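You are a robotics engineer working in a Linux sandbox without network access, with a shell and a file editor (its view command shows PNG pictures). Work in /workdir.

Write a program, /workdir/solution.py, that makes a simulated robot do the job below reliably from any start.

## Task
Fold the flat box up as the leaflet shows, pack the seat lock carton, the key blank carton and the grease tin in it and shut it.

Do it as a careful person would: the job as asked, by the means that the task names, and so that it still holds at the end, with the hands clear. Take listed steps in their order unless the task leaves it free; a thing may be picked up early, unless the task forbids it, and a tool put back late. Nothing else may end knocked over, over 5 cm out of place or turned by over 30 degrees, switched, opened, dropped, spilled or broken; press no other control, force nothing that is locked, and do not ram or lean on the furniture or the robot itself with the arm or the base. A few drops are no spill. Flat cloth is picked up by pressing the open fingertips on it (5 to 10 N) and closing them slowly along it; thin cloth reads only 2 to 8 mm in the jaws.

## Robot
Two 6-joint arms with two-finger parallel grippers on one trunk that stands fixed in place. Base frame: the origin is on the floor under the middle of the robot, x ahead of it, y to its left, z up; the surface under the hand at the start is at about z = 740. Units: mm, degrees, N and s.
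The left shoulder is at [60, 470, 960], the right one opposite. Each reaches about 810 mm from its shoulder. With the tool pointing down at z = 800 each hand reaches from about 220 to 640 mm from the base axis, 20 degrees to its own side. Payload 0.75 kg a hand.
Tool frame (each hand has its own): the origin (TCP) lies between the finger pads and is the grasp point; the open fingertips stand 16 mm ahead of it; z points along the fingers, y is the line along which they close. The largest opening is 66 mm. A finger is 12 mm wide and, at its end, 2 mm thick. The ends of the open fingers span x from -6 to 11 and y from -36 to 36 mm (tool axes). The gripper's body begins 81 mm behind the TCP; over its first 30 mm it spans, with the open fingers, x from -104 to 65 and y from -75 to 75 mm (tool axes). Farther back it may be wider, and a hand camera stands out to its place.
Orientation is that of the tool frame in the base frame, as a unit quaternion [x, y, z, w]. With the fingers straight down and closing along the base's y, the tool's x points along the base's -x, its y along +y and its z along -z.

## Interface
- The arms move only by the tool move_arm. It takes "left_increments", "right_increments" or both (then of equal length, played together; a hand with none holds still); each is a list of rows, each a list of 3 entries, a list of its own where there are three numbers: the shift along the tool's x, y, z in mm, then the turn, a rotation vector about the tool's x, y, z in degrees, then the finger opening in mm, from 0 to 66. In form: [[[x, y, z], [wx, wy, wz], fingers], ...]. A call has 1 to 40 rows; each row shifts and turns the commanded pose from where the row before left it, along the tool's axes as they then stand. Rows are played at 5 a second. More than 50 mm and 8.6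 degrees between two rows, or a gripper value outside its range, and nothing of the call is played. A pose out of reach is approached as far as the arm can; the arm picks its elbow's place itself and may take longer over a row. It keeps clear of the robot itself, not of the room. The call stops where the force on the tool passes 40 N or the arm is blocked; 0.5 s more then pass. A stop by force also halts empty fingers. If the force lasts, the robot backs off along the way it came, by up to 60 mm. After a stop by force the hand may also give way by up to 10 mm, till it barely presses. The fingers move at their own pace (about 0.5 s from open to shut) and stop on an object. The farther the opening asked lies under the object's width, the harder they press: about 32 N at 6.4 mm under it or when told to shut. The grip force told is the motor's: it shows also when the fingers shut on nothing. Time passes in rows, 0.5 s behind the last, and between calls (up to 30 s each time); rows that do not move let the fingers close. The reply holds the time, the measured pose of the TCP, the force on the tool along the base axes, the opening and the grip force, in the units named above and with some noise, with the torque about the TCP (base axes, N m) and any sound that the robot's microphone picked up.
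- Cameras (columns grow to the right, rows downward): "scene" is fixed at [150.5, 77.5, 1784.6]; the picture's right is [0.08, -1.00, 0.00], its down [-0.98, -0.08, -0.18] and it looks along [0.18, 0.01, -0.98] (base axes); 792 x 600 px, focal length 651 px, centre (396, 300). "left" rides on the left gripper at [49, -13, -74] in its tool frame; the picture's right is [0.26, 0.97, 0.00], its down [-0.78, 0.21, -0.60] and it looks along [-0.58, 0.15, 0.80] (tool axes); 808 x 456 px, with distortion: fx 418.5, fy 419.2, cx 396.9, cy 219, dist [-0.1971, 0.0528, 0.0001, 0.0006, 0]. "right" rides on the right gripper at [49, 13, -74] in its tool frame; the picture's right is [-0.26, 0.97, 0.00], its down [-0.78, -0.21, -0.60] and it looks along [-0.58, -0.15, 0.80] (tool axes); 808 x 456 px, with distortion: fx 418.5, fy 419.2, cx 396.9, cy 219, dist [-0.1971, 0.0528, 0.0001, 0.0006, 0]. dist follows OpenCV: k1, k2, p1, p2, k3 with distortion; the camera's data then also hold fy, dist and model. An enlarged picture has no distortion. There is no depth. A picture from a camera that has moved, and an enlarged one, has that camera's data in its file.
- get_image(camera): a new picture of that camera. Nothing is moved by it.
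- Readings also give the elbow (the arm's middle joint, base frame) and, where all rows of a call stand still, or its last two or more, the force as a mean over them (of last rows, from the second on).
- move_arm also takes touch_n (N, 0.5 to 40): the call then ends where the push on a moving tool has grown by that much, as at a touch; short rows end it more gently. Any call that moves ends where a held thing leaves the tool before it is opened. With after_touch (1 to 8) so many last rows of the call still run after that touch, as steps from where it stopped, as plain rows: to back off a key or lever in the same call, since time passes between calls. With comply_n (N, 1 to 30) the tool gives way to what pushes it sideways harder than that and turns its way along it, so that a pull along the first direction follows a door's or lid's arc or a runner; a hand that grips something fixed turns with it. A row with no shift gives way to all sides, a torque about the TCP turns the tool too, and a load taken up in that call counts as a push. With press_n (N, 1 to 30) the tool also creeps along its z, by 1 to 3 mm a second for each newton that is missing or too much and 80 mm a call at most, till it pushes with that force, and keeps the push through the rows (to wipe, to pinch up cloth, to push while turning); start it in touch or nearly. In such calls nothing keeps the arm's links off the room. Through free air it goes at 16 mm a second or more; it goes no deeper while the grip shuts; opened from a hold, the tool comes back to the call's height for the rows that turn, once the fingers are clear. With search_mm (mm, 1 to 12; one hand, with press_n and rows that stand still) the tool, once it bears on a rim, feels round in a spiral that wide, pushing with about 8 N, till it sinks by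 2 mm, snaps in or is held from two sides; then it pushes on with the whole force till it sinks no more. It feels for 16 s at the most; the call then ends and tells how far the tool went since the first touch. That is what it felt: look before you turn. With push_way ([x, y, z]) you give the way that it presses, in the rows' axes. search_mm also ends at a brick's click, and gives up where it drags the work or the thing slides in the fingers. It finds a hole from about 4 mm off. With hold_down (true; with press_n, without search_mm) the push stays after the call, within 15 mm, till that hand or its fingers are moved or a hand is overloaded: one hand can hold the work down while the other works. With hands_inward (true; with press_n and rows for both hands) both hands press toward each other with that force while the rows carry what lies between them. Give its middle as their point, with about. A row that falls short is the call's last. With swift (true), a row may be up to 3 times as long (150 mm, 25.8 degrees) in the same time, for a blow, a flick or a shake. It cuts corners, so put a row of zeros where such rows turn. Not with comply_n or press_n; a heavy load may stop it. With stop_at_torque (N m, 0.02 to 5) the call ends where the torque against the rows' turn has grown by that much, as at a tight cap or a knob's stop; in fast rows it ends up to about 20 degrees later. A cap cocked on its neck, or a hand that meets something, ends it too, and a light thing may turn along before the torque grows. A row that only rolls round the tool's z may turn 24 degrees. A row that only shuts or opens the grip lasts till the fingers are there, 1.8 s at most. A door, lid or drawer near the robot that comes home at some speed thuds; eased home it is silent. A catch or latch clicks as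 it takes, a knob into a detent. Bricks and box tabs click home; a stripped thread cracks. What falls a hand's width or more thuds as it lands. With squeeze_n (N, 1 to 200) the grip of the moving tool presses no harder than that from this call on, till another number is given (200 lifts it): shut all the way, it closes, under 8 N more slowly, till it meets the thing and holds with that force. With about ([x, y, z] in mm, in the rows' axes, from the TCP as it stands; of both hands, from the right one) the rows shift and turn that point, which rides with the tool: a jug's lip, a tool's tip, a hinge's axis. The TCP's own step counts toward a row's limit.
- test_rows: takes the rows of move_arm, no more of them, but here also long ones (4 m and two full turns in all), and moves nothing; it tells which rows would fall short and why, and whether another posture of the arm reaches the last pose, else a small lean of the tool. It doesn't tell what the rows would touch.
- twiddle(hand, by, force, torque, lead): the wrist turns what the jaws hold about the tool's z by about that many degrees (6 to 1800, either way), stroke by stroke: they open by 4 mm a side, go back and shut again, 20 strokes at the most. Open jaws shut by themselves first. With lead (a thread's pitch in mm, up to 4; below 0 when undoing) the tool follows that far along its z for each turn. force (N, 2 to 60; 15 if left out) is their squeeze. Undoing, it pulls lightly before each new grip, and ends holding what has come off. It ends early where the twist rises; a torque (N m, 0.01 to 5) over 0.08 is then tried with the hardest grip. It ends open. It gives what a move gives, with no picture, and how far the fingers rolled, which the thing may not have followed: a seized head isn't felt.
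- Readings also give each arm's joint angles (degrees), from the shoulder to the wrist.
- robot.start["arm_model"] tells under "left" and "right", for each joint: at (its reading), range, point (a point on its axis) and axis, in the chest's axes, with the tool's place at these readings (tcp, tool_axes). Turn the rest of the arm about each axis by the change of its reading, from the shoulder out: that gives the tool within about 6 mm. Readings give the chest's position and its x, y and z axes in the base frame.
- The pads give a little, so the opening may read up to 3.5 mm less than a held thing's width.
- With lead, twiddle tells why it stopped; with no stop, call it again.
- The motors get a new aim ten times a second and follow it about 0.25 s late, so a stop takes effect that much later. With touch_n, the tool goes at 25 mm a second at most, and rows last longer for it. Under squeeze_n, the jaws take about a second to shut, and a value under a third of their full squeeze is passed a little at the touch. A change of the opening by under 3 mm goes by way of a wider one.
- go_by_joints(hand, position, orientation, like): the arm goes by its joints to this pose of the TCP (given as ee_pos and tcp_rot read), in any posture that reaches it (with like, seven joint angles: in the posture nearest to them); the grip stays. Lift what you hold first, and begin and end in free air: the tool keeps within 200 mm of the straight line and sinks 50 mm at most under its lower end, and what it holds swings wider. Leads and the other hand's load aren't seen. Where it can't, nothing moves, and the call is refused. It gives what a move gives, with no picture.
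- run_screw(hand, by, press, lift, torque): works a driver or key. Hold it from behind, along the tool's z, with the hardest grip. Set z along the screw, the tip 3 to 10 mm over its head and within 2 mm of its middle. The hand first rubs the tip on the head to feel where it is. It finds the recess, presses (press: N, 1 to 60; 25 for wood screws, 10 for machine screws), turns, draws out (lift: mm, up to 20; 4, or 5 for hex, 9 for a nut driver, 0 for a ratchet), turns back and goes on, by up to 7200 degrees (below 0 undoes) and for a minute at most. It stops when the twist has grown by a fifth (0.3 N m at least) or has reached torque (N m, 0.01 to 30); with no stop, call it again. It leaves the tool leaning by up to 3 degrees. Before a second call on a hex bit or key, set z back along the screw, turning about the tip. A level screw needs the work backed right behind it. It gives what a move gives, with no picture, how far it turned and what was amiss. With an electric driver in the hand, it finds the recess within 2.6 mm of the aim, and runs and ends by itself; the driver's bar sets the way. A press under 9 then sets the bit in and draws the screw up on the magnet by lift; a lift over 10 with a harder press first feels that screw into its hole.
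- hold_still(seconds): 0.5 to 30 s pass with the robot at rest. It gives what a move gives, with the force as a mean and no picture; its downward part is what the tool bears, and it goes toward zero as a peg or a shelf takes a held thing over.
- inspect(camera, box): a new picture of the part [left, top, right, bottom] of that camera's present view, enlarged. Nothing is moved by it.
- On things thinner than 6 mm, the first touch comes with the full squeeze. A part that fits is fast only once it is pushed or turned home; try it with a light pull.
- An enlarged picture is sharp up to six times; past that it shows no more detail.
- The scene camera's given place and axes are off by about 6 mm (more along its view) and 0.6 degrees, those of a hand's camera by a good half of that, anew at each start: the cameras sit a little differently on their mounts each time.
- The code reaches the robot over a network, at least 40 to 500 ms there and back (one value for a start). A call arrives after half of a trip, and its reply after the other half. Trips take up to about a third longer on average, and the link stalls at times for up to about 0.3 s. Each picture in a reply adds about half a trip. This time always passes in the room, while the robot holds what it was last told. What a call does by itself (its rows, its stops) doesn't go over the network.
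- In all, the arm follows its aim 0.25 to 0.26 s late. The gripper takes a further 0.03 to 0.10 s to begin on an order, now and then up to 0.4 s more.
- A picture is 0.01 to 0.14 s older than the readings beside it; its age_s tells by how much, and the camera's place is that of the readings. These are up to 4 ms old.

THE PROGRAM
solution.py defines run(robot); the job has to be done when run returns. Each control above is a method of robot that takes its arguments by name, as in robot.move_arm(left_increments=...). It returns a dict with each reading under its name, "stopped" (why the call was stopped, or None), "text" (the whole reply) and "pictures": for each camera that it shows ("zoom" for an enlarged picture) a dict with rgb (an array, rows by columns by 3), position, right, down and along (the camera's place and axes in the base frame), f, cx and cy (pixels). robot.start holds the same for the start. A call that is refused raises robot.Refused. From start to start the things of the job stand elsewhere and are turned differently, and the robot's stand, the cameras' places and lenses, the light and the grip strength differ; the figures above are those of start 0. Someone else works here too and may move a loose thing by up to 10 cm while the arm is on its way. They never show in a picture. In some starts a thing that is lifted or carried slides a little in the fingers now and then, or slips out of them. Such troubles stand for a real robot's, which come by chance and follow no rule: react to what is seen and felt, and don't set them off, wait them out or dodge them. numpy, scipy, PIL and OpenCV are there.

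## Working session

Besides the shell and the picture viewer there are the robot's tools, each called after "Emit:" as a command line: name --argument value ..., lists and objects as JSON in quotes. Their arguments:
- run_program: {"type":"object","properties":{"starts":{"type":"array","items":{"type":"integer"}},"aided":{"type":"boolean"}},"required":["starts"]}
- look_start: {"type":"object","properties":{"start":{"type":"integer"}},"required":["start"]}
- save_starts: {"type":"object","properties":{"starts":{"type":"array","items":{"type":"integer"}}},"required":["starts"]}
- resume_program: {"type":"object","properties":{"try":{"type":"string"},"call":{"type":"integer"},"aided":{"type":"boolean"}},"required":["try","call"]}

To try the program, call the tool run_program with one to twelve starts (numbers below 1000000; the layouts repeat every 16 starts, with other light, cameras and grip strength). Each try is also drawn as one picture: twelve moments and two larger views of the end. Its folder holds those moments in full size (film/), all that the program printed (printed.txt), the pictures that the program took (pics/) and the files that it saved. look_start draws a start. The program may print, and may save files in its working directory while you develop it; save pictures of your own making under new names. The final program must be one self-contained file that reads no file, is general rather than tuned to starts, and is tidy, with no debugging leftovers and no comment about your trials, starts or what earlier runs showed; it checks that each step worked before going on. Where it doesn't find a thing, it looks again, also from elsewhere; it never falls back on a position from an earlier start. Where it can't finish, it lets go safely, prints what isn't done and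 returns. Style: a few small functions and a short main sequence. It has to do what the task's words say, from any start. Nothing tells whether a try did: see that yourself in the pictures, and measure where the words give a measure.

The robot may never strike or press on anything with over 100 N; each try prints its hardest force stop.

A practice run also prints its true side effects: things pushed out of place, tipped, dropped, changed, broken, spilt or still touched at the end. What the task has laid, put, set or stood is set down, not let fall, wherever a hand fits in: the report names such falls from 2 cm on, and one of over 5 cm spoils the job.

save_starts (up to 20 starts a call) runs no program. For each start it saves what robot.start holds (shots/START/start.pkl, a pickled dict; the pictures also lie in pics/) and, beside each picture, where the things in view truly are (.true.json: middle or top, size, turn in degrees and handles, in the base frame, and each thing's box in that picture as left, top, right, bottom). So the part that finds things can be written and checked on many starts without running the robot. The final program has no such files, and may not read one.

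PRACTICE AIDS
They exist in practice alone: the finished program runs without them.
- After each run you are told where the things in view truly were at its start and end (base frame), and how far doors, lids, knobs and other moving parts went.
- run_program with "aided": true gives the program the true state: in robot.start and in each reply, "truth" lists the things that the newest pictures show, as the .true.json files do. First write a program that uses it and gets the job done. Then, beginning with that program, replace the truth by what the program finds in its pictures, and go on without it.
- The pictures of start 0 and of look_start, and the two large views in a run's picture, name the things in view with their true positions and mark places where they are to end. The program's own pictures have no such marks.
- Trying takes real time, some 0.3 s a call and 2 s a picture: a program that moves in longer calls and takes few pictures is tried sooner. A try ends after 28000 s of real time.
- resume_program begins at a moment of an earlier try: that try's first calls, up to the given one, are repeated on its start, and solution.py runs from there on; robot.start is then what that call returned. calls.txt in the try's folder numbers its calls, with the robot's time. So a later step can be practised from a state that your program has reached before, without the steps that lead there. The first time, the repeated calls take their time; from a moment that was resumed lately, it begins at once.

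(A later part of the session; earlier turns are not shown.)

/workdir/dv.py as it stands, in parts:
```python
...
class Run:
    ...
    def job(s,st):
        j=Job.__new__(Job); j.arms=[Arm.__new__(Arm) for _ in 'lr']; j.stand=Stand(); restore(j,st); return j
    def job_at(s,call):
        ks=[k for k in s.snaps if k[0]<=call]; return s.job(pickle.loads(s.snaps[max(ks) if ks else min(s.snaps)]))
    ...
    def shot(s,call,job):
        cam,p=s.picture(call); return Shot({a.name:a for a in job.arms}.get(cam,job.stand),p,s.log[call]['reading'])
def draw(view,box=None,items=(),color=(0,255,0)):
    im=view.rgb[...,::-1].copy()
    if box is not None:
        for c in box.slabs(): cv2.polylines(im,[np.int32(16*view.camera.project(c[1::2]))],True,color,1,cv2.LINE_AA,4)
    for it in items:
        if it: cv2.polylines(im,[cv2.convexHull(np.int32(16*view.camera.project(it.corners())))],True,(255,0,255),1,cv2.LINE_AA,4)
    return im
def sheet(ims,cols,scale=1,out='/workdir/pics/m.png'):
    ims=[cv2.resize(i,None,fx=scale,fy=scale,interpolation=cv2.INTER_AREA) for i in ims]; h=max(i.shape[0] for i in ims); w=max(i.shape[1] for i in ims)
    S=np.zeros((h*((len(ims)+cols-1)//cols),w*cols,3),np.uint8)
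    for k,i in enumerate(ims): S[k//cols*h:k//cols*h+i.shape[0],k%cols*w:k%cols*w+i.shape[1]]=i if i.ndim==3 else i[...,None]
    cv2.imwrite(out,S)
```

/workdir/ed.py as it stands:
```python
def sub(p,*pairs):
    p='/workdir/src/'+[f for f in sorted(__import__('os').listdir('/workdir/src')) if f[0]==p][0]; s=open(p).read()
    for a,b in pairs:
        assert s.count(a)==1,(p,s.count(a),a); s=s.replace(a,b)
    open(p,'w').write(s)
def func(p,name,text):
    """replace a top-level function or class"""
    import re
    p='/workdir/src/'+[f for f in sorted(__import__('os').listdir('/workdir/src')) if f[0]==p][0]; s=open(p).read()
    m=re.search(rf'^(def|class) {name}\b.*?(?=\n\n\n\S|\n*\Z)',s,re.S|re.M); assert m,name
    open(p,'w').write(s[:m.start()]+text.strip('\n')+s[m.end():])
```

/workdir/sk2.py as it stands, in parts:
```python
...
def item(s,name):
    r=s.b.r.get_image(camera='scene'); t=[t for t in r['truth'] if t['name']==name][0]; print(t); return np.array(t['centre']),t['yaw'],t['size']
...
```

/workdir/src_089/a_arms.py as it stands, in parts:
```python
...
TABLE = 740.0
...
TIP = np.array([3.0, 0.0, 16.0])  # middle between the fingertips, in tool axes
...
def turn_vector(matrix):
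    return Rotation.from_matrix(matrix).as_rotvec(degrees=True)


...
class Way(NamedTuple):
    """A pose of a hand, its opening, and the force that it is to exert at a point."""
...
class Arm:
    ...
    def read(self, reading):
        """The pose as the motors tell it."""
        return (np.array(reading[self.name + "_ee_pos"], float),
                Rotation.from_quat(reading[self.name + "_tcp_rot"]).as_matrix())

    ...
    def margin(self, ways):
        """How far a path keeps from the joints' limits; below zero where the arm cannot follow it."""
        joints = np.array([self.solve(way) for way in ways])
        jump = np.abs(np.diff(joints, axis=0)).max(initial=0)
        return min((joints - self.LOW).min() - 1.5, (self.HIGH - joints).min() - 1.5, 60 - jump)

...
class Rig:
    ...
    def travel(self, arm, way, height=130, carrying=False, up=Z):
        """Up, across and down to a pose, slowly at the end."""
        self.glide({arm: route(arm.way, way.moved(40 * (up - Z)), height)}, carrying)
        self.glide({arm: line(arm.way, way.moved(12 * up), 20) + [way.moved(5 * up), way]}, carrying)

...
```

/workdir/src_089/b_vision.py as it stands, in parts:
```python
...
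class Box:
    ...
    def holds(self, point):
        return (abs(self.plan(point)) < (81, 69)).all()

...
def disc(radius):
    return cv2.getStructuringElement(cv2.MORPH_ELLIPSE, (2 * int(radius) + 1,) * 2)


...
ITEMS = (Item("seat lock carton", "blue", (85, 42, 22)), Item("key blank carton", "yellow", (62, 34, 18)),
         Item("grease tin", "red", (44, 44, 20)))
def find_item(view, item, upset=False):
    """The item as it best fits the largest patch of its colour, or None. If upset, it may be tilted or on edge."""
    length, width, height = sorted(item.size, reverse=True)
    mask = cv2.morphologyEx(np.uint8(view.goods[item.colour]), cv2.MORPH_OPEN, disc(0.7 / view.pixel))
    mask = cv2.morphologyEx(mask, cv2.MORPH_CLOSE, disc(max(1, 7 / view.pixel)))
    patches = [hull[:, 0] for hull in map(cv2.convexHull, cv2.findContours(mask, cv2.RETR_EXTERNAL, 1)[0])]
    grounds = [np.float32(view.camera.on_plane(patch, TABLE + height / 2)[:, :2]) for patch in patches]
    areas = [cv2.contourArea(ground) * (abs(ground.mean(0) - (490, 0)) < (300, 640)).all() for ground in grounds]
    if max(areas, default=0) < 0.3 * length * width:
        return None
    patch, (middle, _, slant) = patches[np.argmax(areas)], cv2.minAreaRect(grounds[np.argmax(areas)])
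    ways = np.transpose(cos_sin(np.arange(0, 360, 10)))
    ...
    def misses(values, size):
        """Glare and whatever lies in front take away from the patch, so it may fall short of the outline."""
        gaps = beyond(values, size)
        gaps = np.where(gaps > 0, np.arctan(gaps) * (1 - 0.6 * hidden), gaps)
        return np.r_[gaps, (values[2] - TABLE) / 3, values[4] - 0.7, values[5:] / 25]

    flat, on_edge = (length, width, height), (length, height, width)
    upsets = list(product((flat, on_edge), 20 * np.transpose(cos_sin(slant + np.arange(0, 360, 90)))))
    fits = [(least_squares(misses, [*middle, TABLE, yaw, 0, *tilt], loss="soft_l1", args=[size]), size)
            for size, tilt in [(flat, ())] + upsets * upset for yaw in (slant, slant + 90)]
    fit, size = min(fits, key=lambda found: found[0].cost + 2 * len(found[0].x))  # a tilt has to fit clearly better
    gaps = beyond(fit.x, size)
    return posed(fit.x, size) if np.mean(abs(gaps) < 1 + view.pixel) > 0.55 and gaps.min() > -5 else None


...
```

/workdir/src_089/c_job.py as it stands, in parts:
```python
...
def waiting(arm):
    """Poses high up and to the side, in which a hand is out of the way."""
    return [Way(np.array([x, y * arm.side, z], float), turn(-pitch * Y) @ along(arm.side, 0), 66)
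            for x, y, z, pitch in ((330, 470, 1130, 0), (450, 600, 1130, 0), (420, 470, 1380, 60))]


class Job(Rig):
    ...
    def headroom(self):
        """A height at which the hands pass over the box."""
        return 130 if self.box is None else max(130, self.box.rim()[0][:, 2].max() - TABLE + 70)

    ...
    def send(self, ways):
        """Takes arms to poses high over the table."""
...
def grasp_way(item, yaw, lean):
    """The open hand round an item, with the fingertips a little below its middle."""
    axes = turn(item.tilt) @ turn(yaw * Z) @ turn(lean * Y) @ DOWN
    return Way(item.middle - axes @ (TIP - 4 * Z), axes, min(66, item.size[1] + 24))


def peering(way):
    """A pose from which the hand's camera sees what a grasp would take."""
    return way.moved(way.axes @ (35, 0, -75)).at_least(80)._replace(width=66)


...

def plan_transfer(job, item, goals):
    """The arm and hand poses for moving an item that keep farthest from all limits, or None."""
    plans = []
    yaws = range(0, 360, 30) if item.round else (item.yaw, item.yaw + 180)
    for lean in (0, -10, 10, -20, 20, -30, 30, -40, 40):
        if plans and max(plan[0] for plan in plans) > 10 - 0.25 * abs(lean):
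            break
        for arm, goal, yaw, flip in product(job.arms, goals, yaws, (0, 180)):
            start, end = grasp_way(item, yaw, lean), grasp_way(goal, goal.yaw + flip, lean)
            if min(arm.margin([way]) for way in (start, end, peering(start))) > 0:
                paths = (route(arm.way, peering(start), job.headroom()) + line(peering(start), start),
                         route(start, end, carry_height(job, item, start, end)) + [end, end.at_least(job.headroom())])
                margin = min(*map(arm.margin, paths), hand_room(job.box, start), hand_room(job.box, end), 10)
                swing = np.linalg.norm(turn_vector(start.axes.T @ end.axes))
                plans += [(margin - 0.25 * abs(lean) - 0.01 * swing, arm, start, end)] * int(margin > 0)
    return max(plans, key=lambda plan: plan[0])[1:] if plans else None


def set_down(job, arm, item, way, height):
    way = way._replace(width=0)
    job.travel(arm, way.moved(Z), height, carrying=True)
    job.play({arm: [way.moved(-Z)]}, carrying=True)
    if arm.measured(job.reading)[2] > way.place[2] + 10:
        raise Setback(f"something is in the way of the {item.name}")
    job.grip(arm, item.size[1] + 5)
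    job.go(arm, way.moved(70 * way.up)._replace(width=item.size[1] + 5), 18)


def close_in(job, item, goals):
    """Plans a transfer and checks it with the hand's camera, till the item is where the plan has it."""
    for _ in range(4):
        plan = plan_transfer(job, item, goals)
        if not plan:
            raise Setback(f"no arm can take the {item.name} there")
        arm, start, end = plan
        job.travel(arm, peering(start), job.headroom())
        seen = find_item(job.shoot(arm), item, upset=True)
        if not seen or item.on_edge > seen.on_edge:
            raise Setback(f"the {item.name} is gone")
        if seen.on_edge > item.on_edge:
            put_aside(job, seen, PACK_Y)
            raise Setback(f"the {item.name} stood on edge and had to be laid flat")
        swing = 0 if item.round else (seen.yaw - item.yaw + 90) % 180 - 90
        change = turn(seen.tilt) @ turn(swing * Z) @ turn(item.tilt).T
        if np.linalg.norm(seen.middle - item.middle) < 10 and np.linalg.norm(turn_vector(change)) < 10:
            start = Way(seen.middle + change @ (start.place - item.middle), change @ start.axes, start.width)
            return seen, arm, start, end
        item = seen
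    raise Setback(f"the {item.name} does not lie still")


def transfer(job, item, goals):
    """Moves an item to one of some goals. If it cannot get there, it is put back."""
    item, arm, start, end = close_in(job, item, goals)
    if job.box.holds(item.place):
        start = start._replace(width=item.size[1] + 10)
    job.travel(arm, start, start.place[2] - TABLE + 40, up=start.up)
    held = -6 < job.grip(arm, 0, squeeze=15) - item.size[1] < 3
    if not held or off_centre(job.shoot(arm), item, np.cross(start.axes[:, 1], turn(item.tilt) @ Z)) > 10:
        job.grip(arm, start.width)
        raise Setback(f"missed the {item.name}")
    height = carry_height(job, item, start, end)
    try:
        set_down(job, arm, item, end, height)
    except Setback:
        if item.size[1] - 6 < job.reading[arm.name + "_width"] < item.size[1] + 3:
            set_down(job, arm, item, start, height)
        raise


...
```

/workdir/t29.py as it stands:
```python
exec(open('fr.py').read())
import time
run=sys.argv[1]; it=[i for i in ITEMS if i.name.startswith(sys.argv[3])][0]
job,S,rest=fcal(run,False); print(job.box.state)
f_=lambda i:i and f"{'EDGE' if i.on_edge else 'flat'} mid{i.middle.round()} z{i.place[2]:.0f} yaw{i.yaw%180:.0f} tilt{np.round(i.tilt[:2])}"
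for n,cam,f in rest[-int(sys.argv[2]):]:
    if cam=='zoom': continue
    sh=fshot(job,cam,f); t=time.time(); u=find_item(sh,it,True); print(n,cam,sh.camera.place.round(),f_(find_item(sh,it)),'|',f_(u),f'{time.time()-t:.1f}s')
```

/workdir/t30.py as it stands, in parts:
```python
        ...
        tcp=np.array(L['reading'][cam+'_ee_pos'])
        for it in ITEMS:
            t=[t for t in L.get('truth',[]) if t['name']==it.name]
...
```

```bash
cd /workdir; cat > e.py <<'EOF'
from ed import *
sub('c',('''def plan_transfer(job, item, goals):''','''def meets_card(box, way):
    """Whether raised card stands between or under the fingers, so that they would take it along or press on it."""
    rim = box.rim()[0]
    x, y, z = ((rim[rim[:, 2] > TABLE + 12] - way.place) @ way.axes - TIP).T
    return ((abs(x) < 13) & (abs(y) < way.width / 2 + 4 - 0.3 * z) & (z < 2)).any()


def plan_transfer(job, item, goals):'''),
('''            if min(arm.margin([way]) for way in (start, end, peering(start))) > 0:
''','''            if job.box.holds(item.place) or meets_card(job.box, start):
                start = start._replace(width=item.size[1] + 10)
            if not meets_card(job.box, start) and min(arm.margin([way]) for way in (start, end, peering(start))) > 0:
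'''),
('''        for arm, goal, yaw, flip in product(job.arms, goals, yaws, (0, 180)):
            start, end = grasp_way(item, yaw, lean), grasp_way(goal, goal.yaw + flip, lean)
            if job.box.holds(item.place) or meets_card(job.box, start):
                start = start._replace(width=item.size[1] + 10)
            if not meets_card(job.box, start) and min(arm.margin([way]) for way in (start, end, peering(start))) > 0:
''','''        ends = [grasp_way(goal, goal.yaw + flip, lean) for goal in goals for flip in (0, 180)]
        for arm, start, end in product(job.arms, grasps(job.box, item, lean), ends):
            if min(arm.margin([way]) for way in (start, end, peering(start))) > 0:
'''),
('''    yaws = range(0, 360, 30) if item.round else (item.yaw, item.yaw + 180)
''',''),
('''def plan_transfer(job, item, goals):''','''def grasps(box, item, lean):
    """The ways of gripping an item clear of the card. In or near the box the fingers open less."""
    for yaw in range(0, 360, 30) if item.round else (item.yaw, item.yaw + 180):
        way = grasp_way(item, yaw, lean)
        if box.holds(item.place) or meets_card(box, way):
            way = way._replace(width=item.size[1] + 10)
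        if not meets_card(box, way):
            yield way


def plan_transfer(job, item, goals):'''),
('''    if job.box.holds(item.place):
        start = start._replace(width=item.size[1] + 10)
    job.travel''','''    job.travel'''),
('''        arm, start, end = plan
        job.travel(arm, peering(start), job.headroom())
''','''        arm, start, end = plan
        job.send({other: waiting(other)[0] for other in job.arms if other is not arm})
        job.travel(arm, peering(start), job.headroom())
'''),
('''        if np.linalg.norm(seen.middle - item.middle) < 10 and np.linalg.norm(turn_vector(change)) < 10:
            start = Way(seen.middle + change @ (start.place - item.middle), change @ start.axes, start.width)
            return seen, arm, start, end
''','''        start = Way(seen.middle + change @ (start.place - item.middle), change @ start.axes, start.width)
        alike = np.linalg.norm(seen.middle - item.middle) < 10 and np.linalg.norm(turn_vector(change)) < 10
        if alike and not meets_card(job.box, start):
            return seen, arm, start, end
'''))
sub('b',('''(values[2] - TABLE) / 3, values[4]''','''(values[2] - TABLE) / (3 if len(values) == 5 else 12), values[4]'''))
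EOF
PYTHONPATH=. python3 e.py; awk 'length>120' src/[a-e]*.py
sed -e 's/c<50 or/c<int(os.environ.get("C0",50)) or/' -e 's/for it in ITEMS:/for it in [i for i in ITEMS if i.name.startswith(os.environ.get("IT",""))]:/' t30.py > t31.py
(C0=557 IT=gre timeout 100 python3 t31.py 089_start223 089_start213 | sed 's/array//g' > /tmp/a.txt) & (C0=612 IT=gre timeout 100 python3 t31.py 089_start212 | sed 's/array//g'; C0=533 IT=key timeout 100 python3 t31.py 089_start215 | sed 's/array//g') ; wait; cat /tmp/a.txt
```

```text
212 623 gre tilt 180 flat False 17.8 edge 5.8 tilted 5.7 ('flat', ([-33.,  18.]), ([  2.1, -12.5,  34.1]))
212 628 gre tilt 180 flat False 20.5 edge 12.7 tilted 12.3 ('flat', ([-8., 22.]), ([13.4, -6.8, -5.3]))
212 642 gre tilt 180 flat False 19.4 edge 6.2 tilted 6.3 ('EDGE', ([-6.,  2.]), ([  1.4, -13.8,  26.6]))
212 647 gre tilt 180 flat True 3.3 edge 4.5 tilted 1.7 ('flat', ([0, 0]), ([ 4. ,  1.3, -2.1]))
212 661 gre tilt 180 flat False 17.5 edge 5.3 tilted 5.1 ('flat', ([ 13., -15.]), ([ 1.3, -9.7, 27. ]))
212 666 gre tilt 180 flat False 20.8 edge 13.0 tilted 12.3 ('flat', ([-4., 25.]), ([ 18.1, -10.3,  -5.9]))
212 680 gre tilt 180 flat False 15.8 edge 5.7 tilted 5.7 None
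215 559 key tilt 90 flat False 14.0 edge 2.1 tilted 5.5 ('EDGE', ([1., 2.]), ([ 3.5, -2.5, -1.2]))
215 564 key tilt 90 flat False 16.9 edge 9.1 tilted 9.2 None
215 593 key tilt 90 flat False 13.1 edge 5.7 tilted 5.8 None
215 622 key tilt 90 flat False 8.9 edge 2.0 tilted 3.4 ('EDGE', ([-2.,  2.]), ([ 3.7, -2.7, -0.8]))
215 627 key tilt 90 flat False 16.8 edge 6.4 tilted 6.9 ('EDGE', ([  3., -43.]), ([ 5. , -9.1, 14.1]))
215 630 key tilt 90 flat False 16.8 edge 5.0 tilted 5.6 ('EDGE', ([  6., -16.]), ([ 8.9,  0.5, -1.1]))
215 633 key tilt 90 flat False 17.3 edge 8.8 tilted 8.2 None
215 651 key tilt 90 flat False 13.7 edge 6.2 tilted 5.4 None
215 673 key tilt 90 flat False 11.0 edge 4.8 tilted 4.5 None
215 687 key tilt 90 flat False 11.5 edge 3.3 tilted 6.2 ('EDGE', ([-10.,  14.]), ([ 3.1, -3.6,  1. ]))
215 694 key tilt 90 flat False 13.9 edge 3.4 tilted 5.7 ('EDGE', ([ 1., -2.]), ([  9.2, -14.8,  -8.3]))
215 697 key tilt 90 flat False 14.8 edge 6.6 tilted 8.2 ('EDGE', ([15., 23.]), ([ 9.3,  0.1, 10.9]))
215 720 key tilt 0 flat True 2.1 edge 16.2 tilted 1.7 ('flat', ([0, 0]), ([ 8.3, -2.8, -2.3]))
223 568 gre tilt 0 flat True 12.7 edge 8.4 tilted 7.7 ('flat', ([-0.,  2.]), ([ 5.8,  1.5, -0.1]))
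223 571 gre tilt 0 flat True 19.5 edge 11.7 tilted 12.5 ('EDGE', ([1., 5.]), ([5.7, 3.7, 0.8]))
223 576 gre tilt 0 flat True 12.3 edge 7.3 tilted 7.3 ('EDGE', ([10., 38.]), ([ 6.7,  1.9, -0.8]))
223 590 gre tilt 0 flat True 12.8 edge 8.6 tilted 7.8 ('flat', ([-0.,  2.]), ([5.5, 1.2, 0.2]))
223 593 gre tilt 0 flat False 27.6 edge 11.7 tilted 12.4 ('EDGE', ([ 6., -8.]), ([5.5, 3.5, 0.8]))
223 600 gre tilt 0 flat True 12.3 edge 6.5 tilted 6.6 ('EDGE', ([30., 18.]), ([4.7, 0.1, 0.6]))
223 614 gre tilt 0 flat True 12.7 edge 8.5 tilted 7.7 ('flat', ([-0.,  1.]), ([5.6, 1.1, 0.3]))
223 617 gre tilt 0 flat True 19.3 edge 12.0 tilted 12.5 ('EDGE', ([ 7., -5.]), ([5.5, 3.5, 1. ]))
223 622 gre tilt 0 flat True 12.4 edge 6.7 tilted 6.9 ('EDGE', ([-5.,  8.]), ([3.2, 1.2, 4.5]))
223 625 gre tilt 0 flat True 19.0 edge 12.6 tilted 12.7 None
223 639 gre tilt 0 flat True 12.8 edge 8.6 tilted 7.7 ('flat', ([0., 2.]), ([5.6, 1.1, 0.2]))
223 642 gre tilt 0 flat False 27.4 edge 11.8 tilted 13.0 ('EDGE', ([-1.,  4.]), ([5.5, 3.7, 0.6]))
223 647 gre tilt 0 flat True 11.7 edge 6.4 tilted 6.6 ('EDGE', ([-14.,  -3.]), ([2.8, 1. , 4.4]))
223 661 gre tilt 0 flat True 12.5 edge 8.3 tilted 7.6 ('flat', ([-0.,  2.]), ([5.8, 1.2, 0.2]))
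223 664 gre tilt 0 flat True 19.4 edge 12.2 tilted 12.6 ('EDGE', ([ 7., -5.]), ([5.3, 3.7, 0.9]))
223 669 gre tilt 0 flat True 10.3 edge 4.9 tilted 4.3 ('flat', ([ 2., -9.]), ([5.6, 1.8, 0.5]))
223 683 gre tilt 0 flat True 13.1 edge 8.3 tilted 7.9 ('flat', ([1., 1.]), ([5.9, 1.3, 0.1]))
223 686 gre tilt 0 flat False 27.8 edge 11.7 tilted 12.5 ('EDGE', ([0., 5.]), ([5.7, 3.4, 0.7]))
223 693 gre tilt 0 flat True 11.9 edge 7.8 tilted 6.6 ('flat', ([1., 2.]), ([3.7, 0.8, 2. ]))
213 563 gre tilt 15 flat False 17.5 edge 8.9 tilted 11.3 ('EDGE', ([ 3., 12.]), ([-0.5,  5.8, -4.7]))
213 570 gre tilt 15 flat True 16.2 edge 6.4 tilted 7.4 ('EDGE', ([-18., -22.]), ([-7.8,  0.4,  5.4]))
213 573 gre tilt 15 flat True 15.1 edge 8.3 tilted 5.7 ('flat', ([11.,  0.]), ([-4.8, -3.4,  1.6]))
213 576 gre tilt 15 flat True 20.7 edge 9.8 tilted 11.2 ('EDGE', ([-19.,  -2.]), ([-6.1,  4.2,  9. ]))
213 579 gre tilt 15 flat True 12.9 edge 6.7 tilted 6.9 ('EDGE', ([32., -3.]), ([-8.5, -1.8,  4.6]))
213 593 gre tilt 15 flat False 18.1 edge 9.9 tilted 11.7 ('EDGE', ([-8.,  4.]), ([ 0.5,  4.9, -4.2]))
213 598 gre tilt 15 flat True 19.5 edge 14.1 tilted 13.2 None
213 612 gre tilt 15 flat False 16.4 edge 10.1 tilted 11.6 ('EDGE', ([-13.,  10.]), ([ 2.1,  6.3, -4.4]))
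213 619 gre tilt 15 flat True 15.4 edge 6.5 tilted 6.0 ('flat', ([-28., -41.]), ([-5.1, -4.9,  2.3]))
213 633 gre tilt 15 flat False 18.3 edge 10.7 tilted 11.0 ('EDGE', ([-2., 14.]), ([3. , 2.4, 0.8]))
213 640 gre tilt 15 flat True 14.8 edge 7.0 tilted 7.4 ('EDGE', ([-11.,  -6.]), ([-7.5, -0.7,  5.4]))
213 654 gre tilt 15 flat False 17.9 edge 10.7 tilted 11.2 ('EDGE', ([  6., -17.]), ([4.8, 4.8, 0.7]))
213 659 gre tilt 15 flat True 18.1 edge 14.2 tilted 12.2 ('flat', ([ -8., -22.]), ([-25.6,  40.1,  -2.7]))
213 673 gre tilt 15 flat False 18.0 edge 10.3 tilted 11.5 ('EDGE', ([ 11., -13.]), ([ 3.3,  4.1, -0.2]))
213 678 gre tilt 15 flat True 9.9 edge 2.3 tilted 3.9 ('EDGE', ([17., 14.]), ([-3.5, -2.5,  2.4]))
213 681 gre tilt 15 flat True 17.1 edge 8.3 tilted 7.8 ('flat', ([ 33., -22.]), ([-1.7,  3.2, -2.3]))
213 695 gre tilt 15 flat True 18.8 edge 9.5 tilted 8.6 ('flat', ([20., -8.]), ([-0.7, -6.7,  6.6]))
213 698 gre tilt 15 flat True 20.9 edge 14.1 tilted 16.5 ('EDGE', ([34., -3.]), ([-0.7,  6.7,  1.5]))
213 703 gre tilt 15 flat True 16.1 edge 8.0 tilted 8.7 ('EDGE', ([-9., 12.]), ([-4.7, -2.5,  4.6]))
213 706 gre tilt 15 flat True 13.8 edge 7.6 tilted 5.8 ('flat', ([ 6., -1.]), ([-6.5, -1.5,  3. ]))
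213 709 gre tilt 15 flat True 19.1 edge 9.4 tilted 9.4 ('EDGE', ([14., -5.]), ([-4.1,  0.8,  3.7]))
213 712 gre tilt 15 flat True 11.9 edge 4.7 tilted 6.4 ('EDGE', ([10., 18.]), ([-7.8, -4. ,  8.5]))
```

```bash
cd /workdir; cat > t32.py <<'EOF'
exec(open('dv.py').read())
ims=[]
for name,calls,k in (('089_start223',(568,571),2),('089_start212',(623,628),2),('089_start215',(564,593),1),('089_start213',(563,598),2)):
    R=Run(name); job=R.job_at(calls[0]); it=ITEMS[k]
    for c in calls:
        sh=R.shot(c,job); im=draw(sh,None,[find_item(sh,it,True)])
        cs=cv2.findContours(np.uint8(sh.goods[it.colour]),cv2.RETR_LIST,1)[0]; cv2.drawContours(im,cs,-1,(0,255,0),1); ims.append(im[:330,180:620])
sheet(ims,4)
EOF
python3 t32.py
```

```text
(no output)
```

View /workdir/pics/m.png

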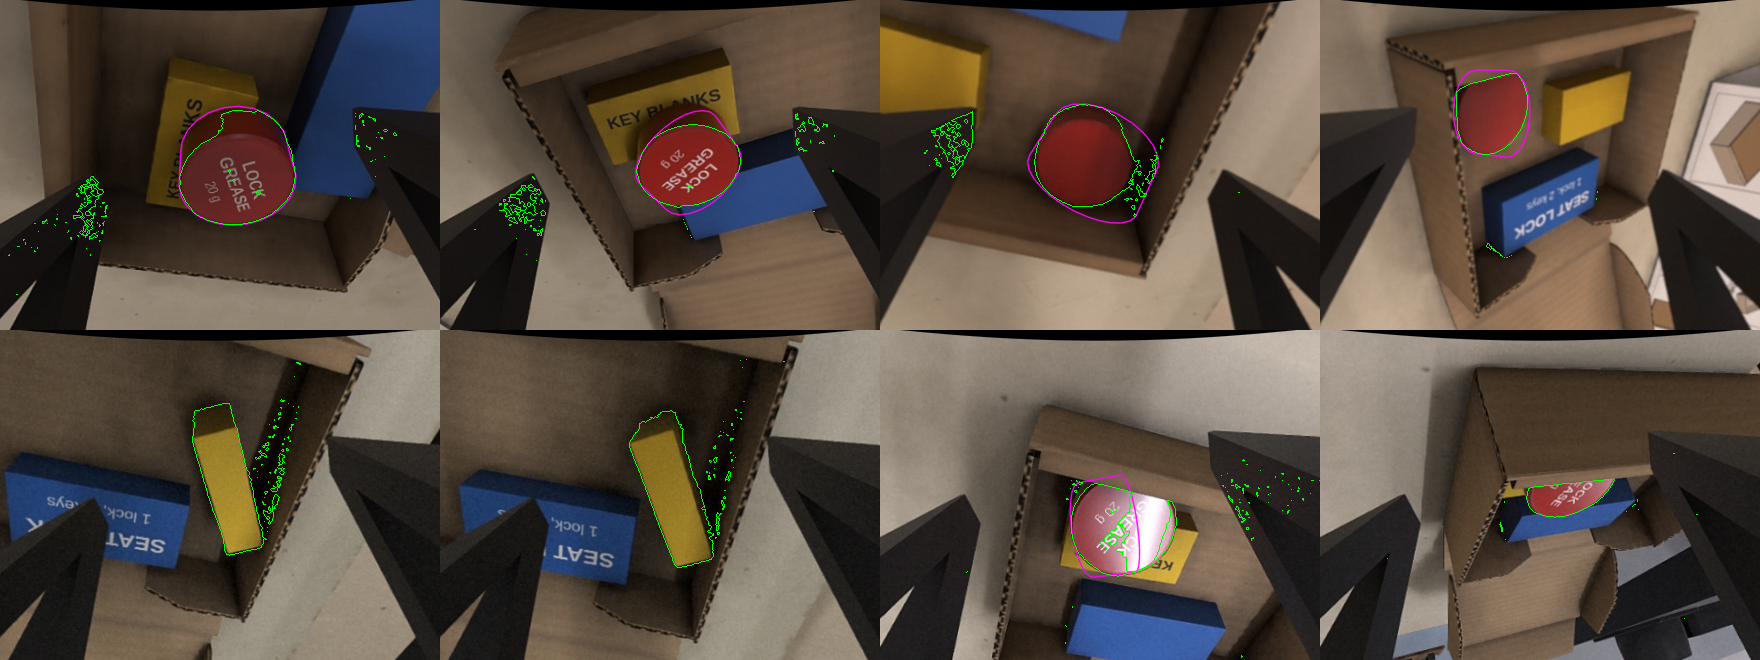

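```bash
cd /workdir; cat > e.py <<'EOF'
from ed import *
sub('b',('''(values[2] - TABLE) / (3 if len(values) == 5 else 12), values[4]''','''(values[2] - TABLE) / 3, values[4]'''),
('disc(0.7 / view.pixel)','disc(1.1 / view.pixel)'),
('''    fit, size = min(fits, key=lambda found: found[0].cost + 2 * len(found[0].x))  # a tilt has to fit clearly better
''','''    fit, size = min(fits, key=lambda found: (found[0].cost + 4) * len(found[0].x) ** 2)  # a tilt must fit far better
'''))
EOF
PYTHONPATH=. python3 e.py; awk 'length>120' src/[a-e]*.py
sed -i "s/print(name\[-3:\].*/print(name[-3:],c,it.name[:3],'t%d'%round(t.get('tilt',0)),'F' if f else '-',f'{cf:.1f} {min(COST[10:]):.1f} {min(COST[2:10]):.1f}',u and ('EDGE' if u.on_edge else 'flat')+str(np.int32(u.tilt[:2]))+str((u.middle-t['centre']).round(1)))/" t31.py
( C0=557 IT=gre python3 t31.py 089_start223 | head -6; C0=612 IT=gre python3 t31.py 089_start212; C0=533 IT=key python3 t31.py 089_start215; python3 t31.py 088_start215 088_start216 | grep -v " t0" ) > /tmp/a.txt & python3 t31.py 083_start101 083_start108 083_start126 083_start131 083_start152; python3 t29.py 085_start209 12 seat | grep -v "None | None"; wait; cat /tmp/a.txt
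```

```text
101 67 sea t0 F 2.0 13.6 1.9 flat[0 0][ 1.6  1.6 -3.4]
101 85 key t0 F 1.9 10.5 1.7 flat[0 0][ 1.8  0.5 -1.1]
101 88 key t0 F 1.0 12.3 1.0 flat[0 0][ 1.7  1.  -1.7]
101 91 key t0 F 1.5 12.5 1.5 flat[0 0][ 2.3  0.8 -2.3]
101 397 sea t0 F 1.9 14.2 1.8 flat[0 0][ 1.8  1.4 -2.9]
101 581 sea t0 F 1.6 9.3 1.5 flat[0 0][ 0.4  0.9 -2.2]
101 605 key t0 F 1.4 15.0 1.2 flat[0 0][ 3.   1.6 -2. ]
101 629 gre t0 F 2.0 10.0 2.0 flat[0 0][ 0.2  0.7 -0.2]
108 57 key t0 F 1.5 12.6 1.5 flat[0 0][ 0.8 -0.2 -2.9]
108 428 sea t0 F 1.8 10.1 1.8 flat[0 0][ 0.  -1.7 -2.7]
108 448 key t0 F 1.9 17.8 1.7 flat[0 0][ 2.6 -2.1 -2.7]
108 466 gre t0 F 2.7 9.5 2.3 flat[0 0][ 2.3 -2.4  0.1]
126 57 sea t0 F 1.9 13.3 1.8 flat[0 0][ 2.6  1.3 -3. ]
126 71 key t0 F 1.9 16.7 1.7 flat[0 0][ 2.5  1.5 -3.9]
126 87 key t0 F 1.9 12.7 1.9 flat[0 0][ 2.8  1.1 -3.8]
126 460 sea t0 F 2.7 15.4 2.7 flat[0 0][ 3.9 -1.6 -4.1]
126 480 key t0 F 1.9 20.2 1.7 flat[0 0][ 4.9 -1.3 -3.1]
126 500 gre t0 F 3.7 8.9 2.0 flat[0 0][ 5.6  0.3 -0.7]
131 57 key t0 F 3.6 15.9 3.4 flat[0 0][ 0.4 -4.3 -3.7]
131 71 gre t0 F 3.2 8.4 1.7 flat[0 0][ 3.4 -4.3 -0.2]
131 483 sea t0 F 1.5 11.9 2.7 flat[0 0][ 1.3 -3.7 -2.7]
131 503 key t0 F 2.2 19.0 2.0 flat[0 0][ 3.  -5.1 -2.7]
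131 523 gre t0 F 2.6 9.4 2.3 flat[0 0][ 2.8 -5.3 -0.6]
152 57 sea t0 F 2.5 15.0 2.5 flat[0 0][ 1.2  6.2 -3.9]
152 71 key t0 F 2.2 10.3 2.3 flat[0 0][-1.   4.5 -3.3]
152 487 sea t0 F 1.6 10.4 1.6 flat[0 0][-0.9  5.3 -3. ]
152 507 key t0 F 1.2 17.7 1.1 flat[0 0][ 2.4  5.2 -2.2]
152 527 gre t0 F 2.2 9.9 2.1 flat[0 0][-4.7  2.8 -0.6]
{'x': np.float64(430.99115995879976), 'y': np.float64(-125.78802400654408), 'yaw': np.float64(17.4539312123606)}
505 right [ 411. -406.  930.] flat mid[ 434. -390.  748.] z737 yaw62 tilt[0 0] | flat mid[ 434. -390.  748.] z737 yaw62 tilt[0 0] 0.6s
516 right [ 359. -110.  995.] None | flat mid[337.  35. 778.] z740 yaw5 tilt[-2. 43.] 0.5s
518 scene [ 226. -220. 1737.] None | flat mid[337.  34. 778.] z740 yaw5 tilt[-5. 44.] 0.5s
522 scene [ 226. -220. 1737.] None | flat mid[337.  34. 778.] z740 yaw5 tilt[-5. 44.] 0.4s
526 scene [ 226. -220. 1737.] None | flat mid[337.  34. 778.] z740 yaw5 tilt[-5. 44.] 0.6s
530 scene [ 226. -220. 1737.] None | flat mid[338.  33. 778.] z740 yaw4 tilt[-6. 44.] 0.6s
223 568 gre t0 F 12.7 9.6 12.3 flat[0 0][ 6.9  1.9 -1.9]
223 571 gre t0 F 19.5 13.4 15.2 flat[0 0][ 5.5  0.8 -0.7]
223 576 gre t0 F 12.3 8.4 11.4 flat[0 0][ 15.9   4.2 -16. ]
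223 590 gre t0 F 12.8 10.0 12.5 flat[0 0][ 6.4  1.6 -1.4]
223 593 gre t0 - 27.6 13.5 15.7 None
223 600 gre t0 F 12.3 7.8 11.4 flat[0 0][ 14.6  -4.4 -11.6]
212 623 gre t180 - 17.8 11.1 11.6 None
212 628 gre t180 - 20.5 14.5 13.7 None
212 642 gre t180 - 19.4 9.8 11.0 None
212 647 gre t180 F 3.3 4.5 1.7 flat[0 0][ 4.   1.3 -2.1]
212 661 gre t180 - 17.5 9.1 9.8 None
212 666 gre t180 - 20.8 16.9 15.9 None
212 680 gre t180 - 15.8 11.1 11.5 None
215 559 key t90 - 14.0 2.1 7.3 EDGE[0 2][ 3.5 -2.5 -1.5]
215 564 key t90 - 16.9 11.7 8.2 None
215 593 key t90 - 13.1 5.7 5.5 None
215 622 key t90 - 8.9 1.9 5.7 EDGE[0 2][ 3.6 -2.4 -1.5]
215 627 key t90 - 16.8 8.6 9.0 None
215 630 key t90 - 17.6 5.8 8.2 EDGE[  6 -16][ 8.9  0.5 -0.9]
215 633 key t90 - 17.3 9.1 10.2 None
215 651 key t90 - 13.7 7.1 7.3 None
215 673 key t90 - 11.0 4.7 5.7 None
215 687 key t90 - 11.5 3.4 7.5 EDGE[-10  13][ 2.9 -3.3  0.3]
215 694 key t90 - 13.9 3.8 5.7 EDGE[ 0 -1][  8.3 -12.1  -3.8]
215 697 key t90 - 14.8 6.7 10.8 None
215 720 key t0 F 2.1 18.4 1.9 flat[0 0][ 8.3 -2.8 -2.3]
215 69 gre t83 F 13.9 3.0 13.2 EDGE[ 3 -8][ 5.4 -2.1 -1.7]
215 94 key t90 - 23.9 2.2 13.5 EDGE[-2  0][ 5.4 -0.9 -0.3]
215 99 key t90 - 22.0 1.4 14.5 EDGE[0 0][ 5.3 -1.  -2.1]
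215 116 gre t83 - 14.7 2.7 13.9 EDGE[ 4 -8][ 5.5 -2.2 -1.2]
215 121 gre t83 F 14.4 2.7 13.9 EDGE[ -4 -12][ 6.6 -4.4 -1.2]
215 149 key t90 - 23.3 1.2 16.5 EDGE[0 0][ 3.9 -0.1 -2.4]
215 154 key t90 - 22.7 1.8 14.4 EDGE[0 0][ 3.9 -0.  -3.4]
216 69 gre t83 F 15.3 1.5 5.3 EDGE[-7  3][-4.6  1.8 -0.9]
216 94 gre t83 - 15.2 2.7 14.4 EDGE[-5  0][-3.3  0.3 -2.9]
216 99 gre t83 - 14.6 1.7 13.7 EDGE[-8  0][-3.7  0.8 -1.1]
216 118 key t90 - 15.5 2.7 8.6 EDGE[-6  4][-4.2 -0.9  2.8]
216 123 key t90 - 22.3 1.4 14.2 EDGE[0 0][-3.8  3.5 -2.9]
```

```bash
cd /workdir && ls && cat build
```

```text
bot.py
build
cal.py
cal0.py
cams.pkl
col.py
d1.py
dry.py
dry2.py
dry3.py
dry4.py
dv.py
e.py
e1.py
e10.py
e11.py
e12.py
e13.py
e14.py
e15.py
e16.py
e17.py
e18.py
e19.py
e2.py
e20.py
e21.py
e22.py
e23.py
e24.py
e25.py
e26.py
e3.py
e4.py
e5.py
e6.py
e7.py
e8.py
e9.py
ed.py
final_085.py
final_087.py
fits0.pkl
fr.py
geo.py
kin.py
lay.pkl
lay.py
lib0.py
mk
model.py
mont.py
p1.py
p2.py
pics
plot.py
rect0.py
runs
shape.py
shots
sk.py
sk2.py
solution.py
src
src_058
src_059
src_061
src_062
src_071
src_082
src_085
src_087
src_089
start0
t1.py
t10.py
t11.py
t12.py
t13.py
t14.py
t15.py
t16.py
t17.py
t18.py
t19.py
t2.py
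t20.py
t21.py
t22.py
t23.py
t24.py
t25.py
t26.py
t27.py
t28.py
t29.py
t3.py
t30.py
t31.py
t32.py
t4.py
t5.py
t6.py
t7.py
t8.py
t9.py
tv1.py
v1.py
v2.py
v3.py
v4.py
v5.py
v6.py
vis.py
x1.py
x2.py
x3.py
x4.py
x5.py
x6.py
x7.py
#!/usr/bin/env python3
"""./build final | ./build dev [peek] [stop=action[,panel]] [resume=RUN:CALL] [exp=file] [check]"""
import sys,glob,pickle,base64,os
os.chdir('/workdir'); a=dict((x.split('=',1)+[True])[:2] for x in sys.argv[1:])
s=''.join(open(f).read() for f in sorted(glob.glob('src/[a-y]_*.py')))
if 'final' not in a:
    res=None
    if 'resume' in a:
        res=[]
        for rc in a['resume'].split(','):
            run,call=rc.split(':'); d=sorted(glob.glob(f'runs/{run}*'),key=len)[0]; snaps=pickle.load(open(d+'/dev.pkl','rb'))['snaps']
            key=max(k for k in snaps if k[0]<=int(call)); t=[float(l.split()[1]) for l in open(d+'/calls.txt') if l.split()[0]==str(key[0])][0]
            res.append((t,base64.b64encode(snaps[key]).decode())); print('resume',os.path.basename(d),key,t)
    opt=dict(peek=a.get('peek',False),stop=tuple(a['stop'].split(',')) if 'stop' in a else None)
    s+=f"\nRESUME={res!r}\nOPTIONS={opt!r}\nCHECK={'check' in a}\nOFFLINE=False\n"+open('col.py').read().split('def panel_frames')[0]+open('src/z_dev.py').read()
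    if 'exp' in a: s+=open(a['exp']).read()
open(a.get('out','solution.py'),'w').write(s)
```

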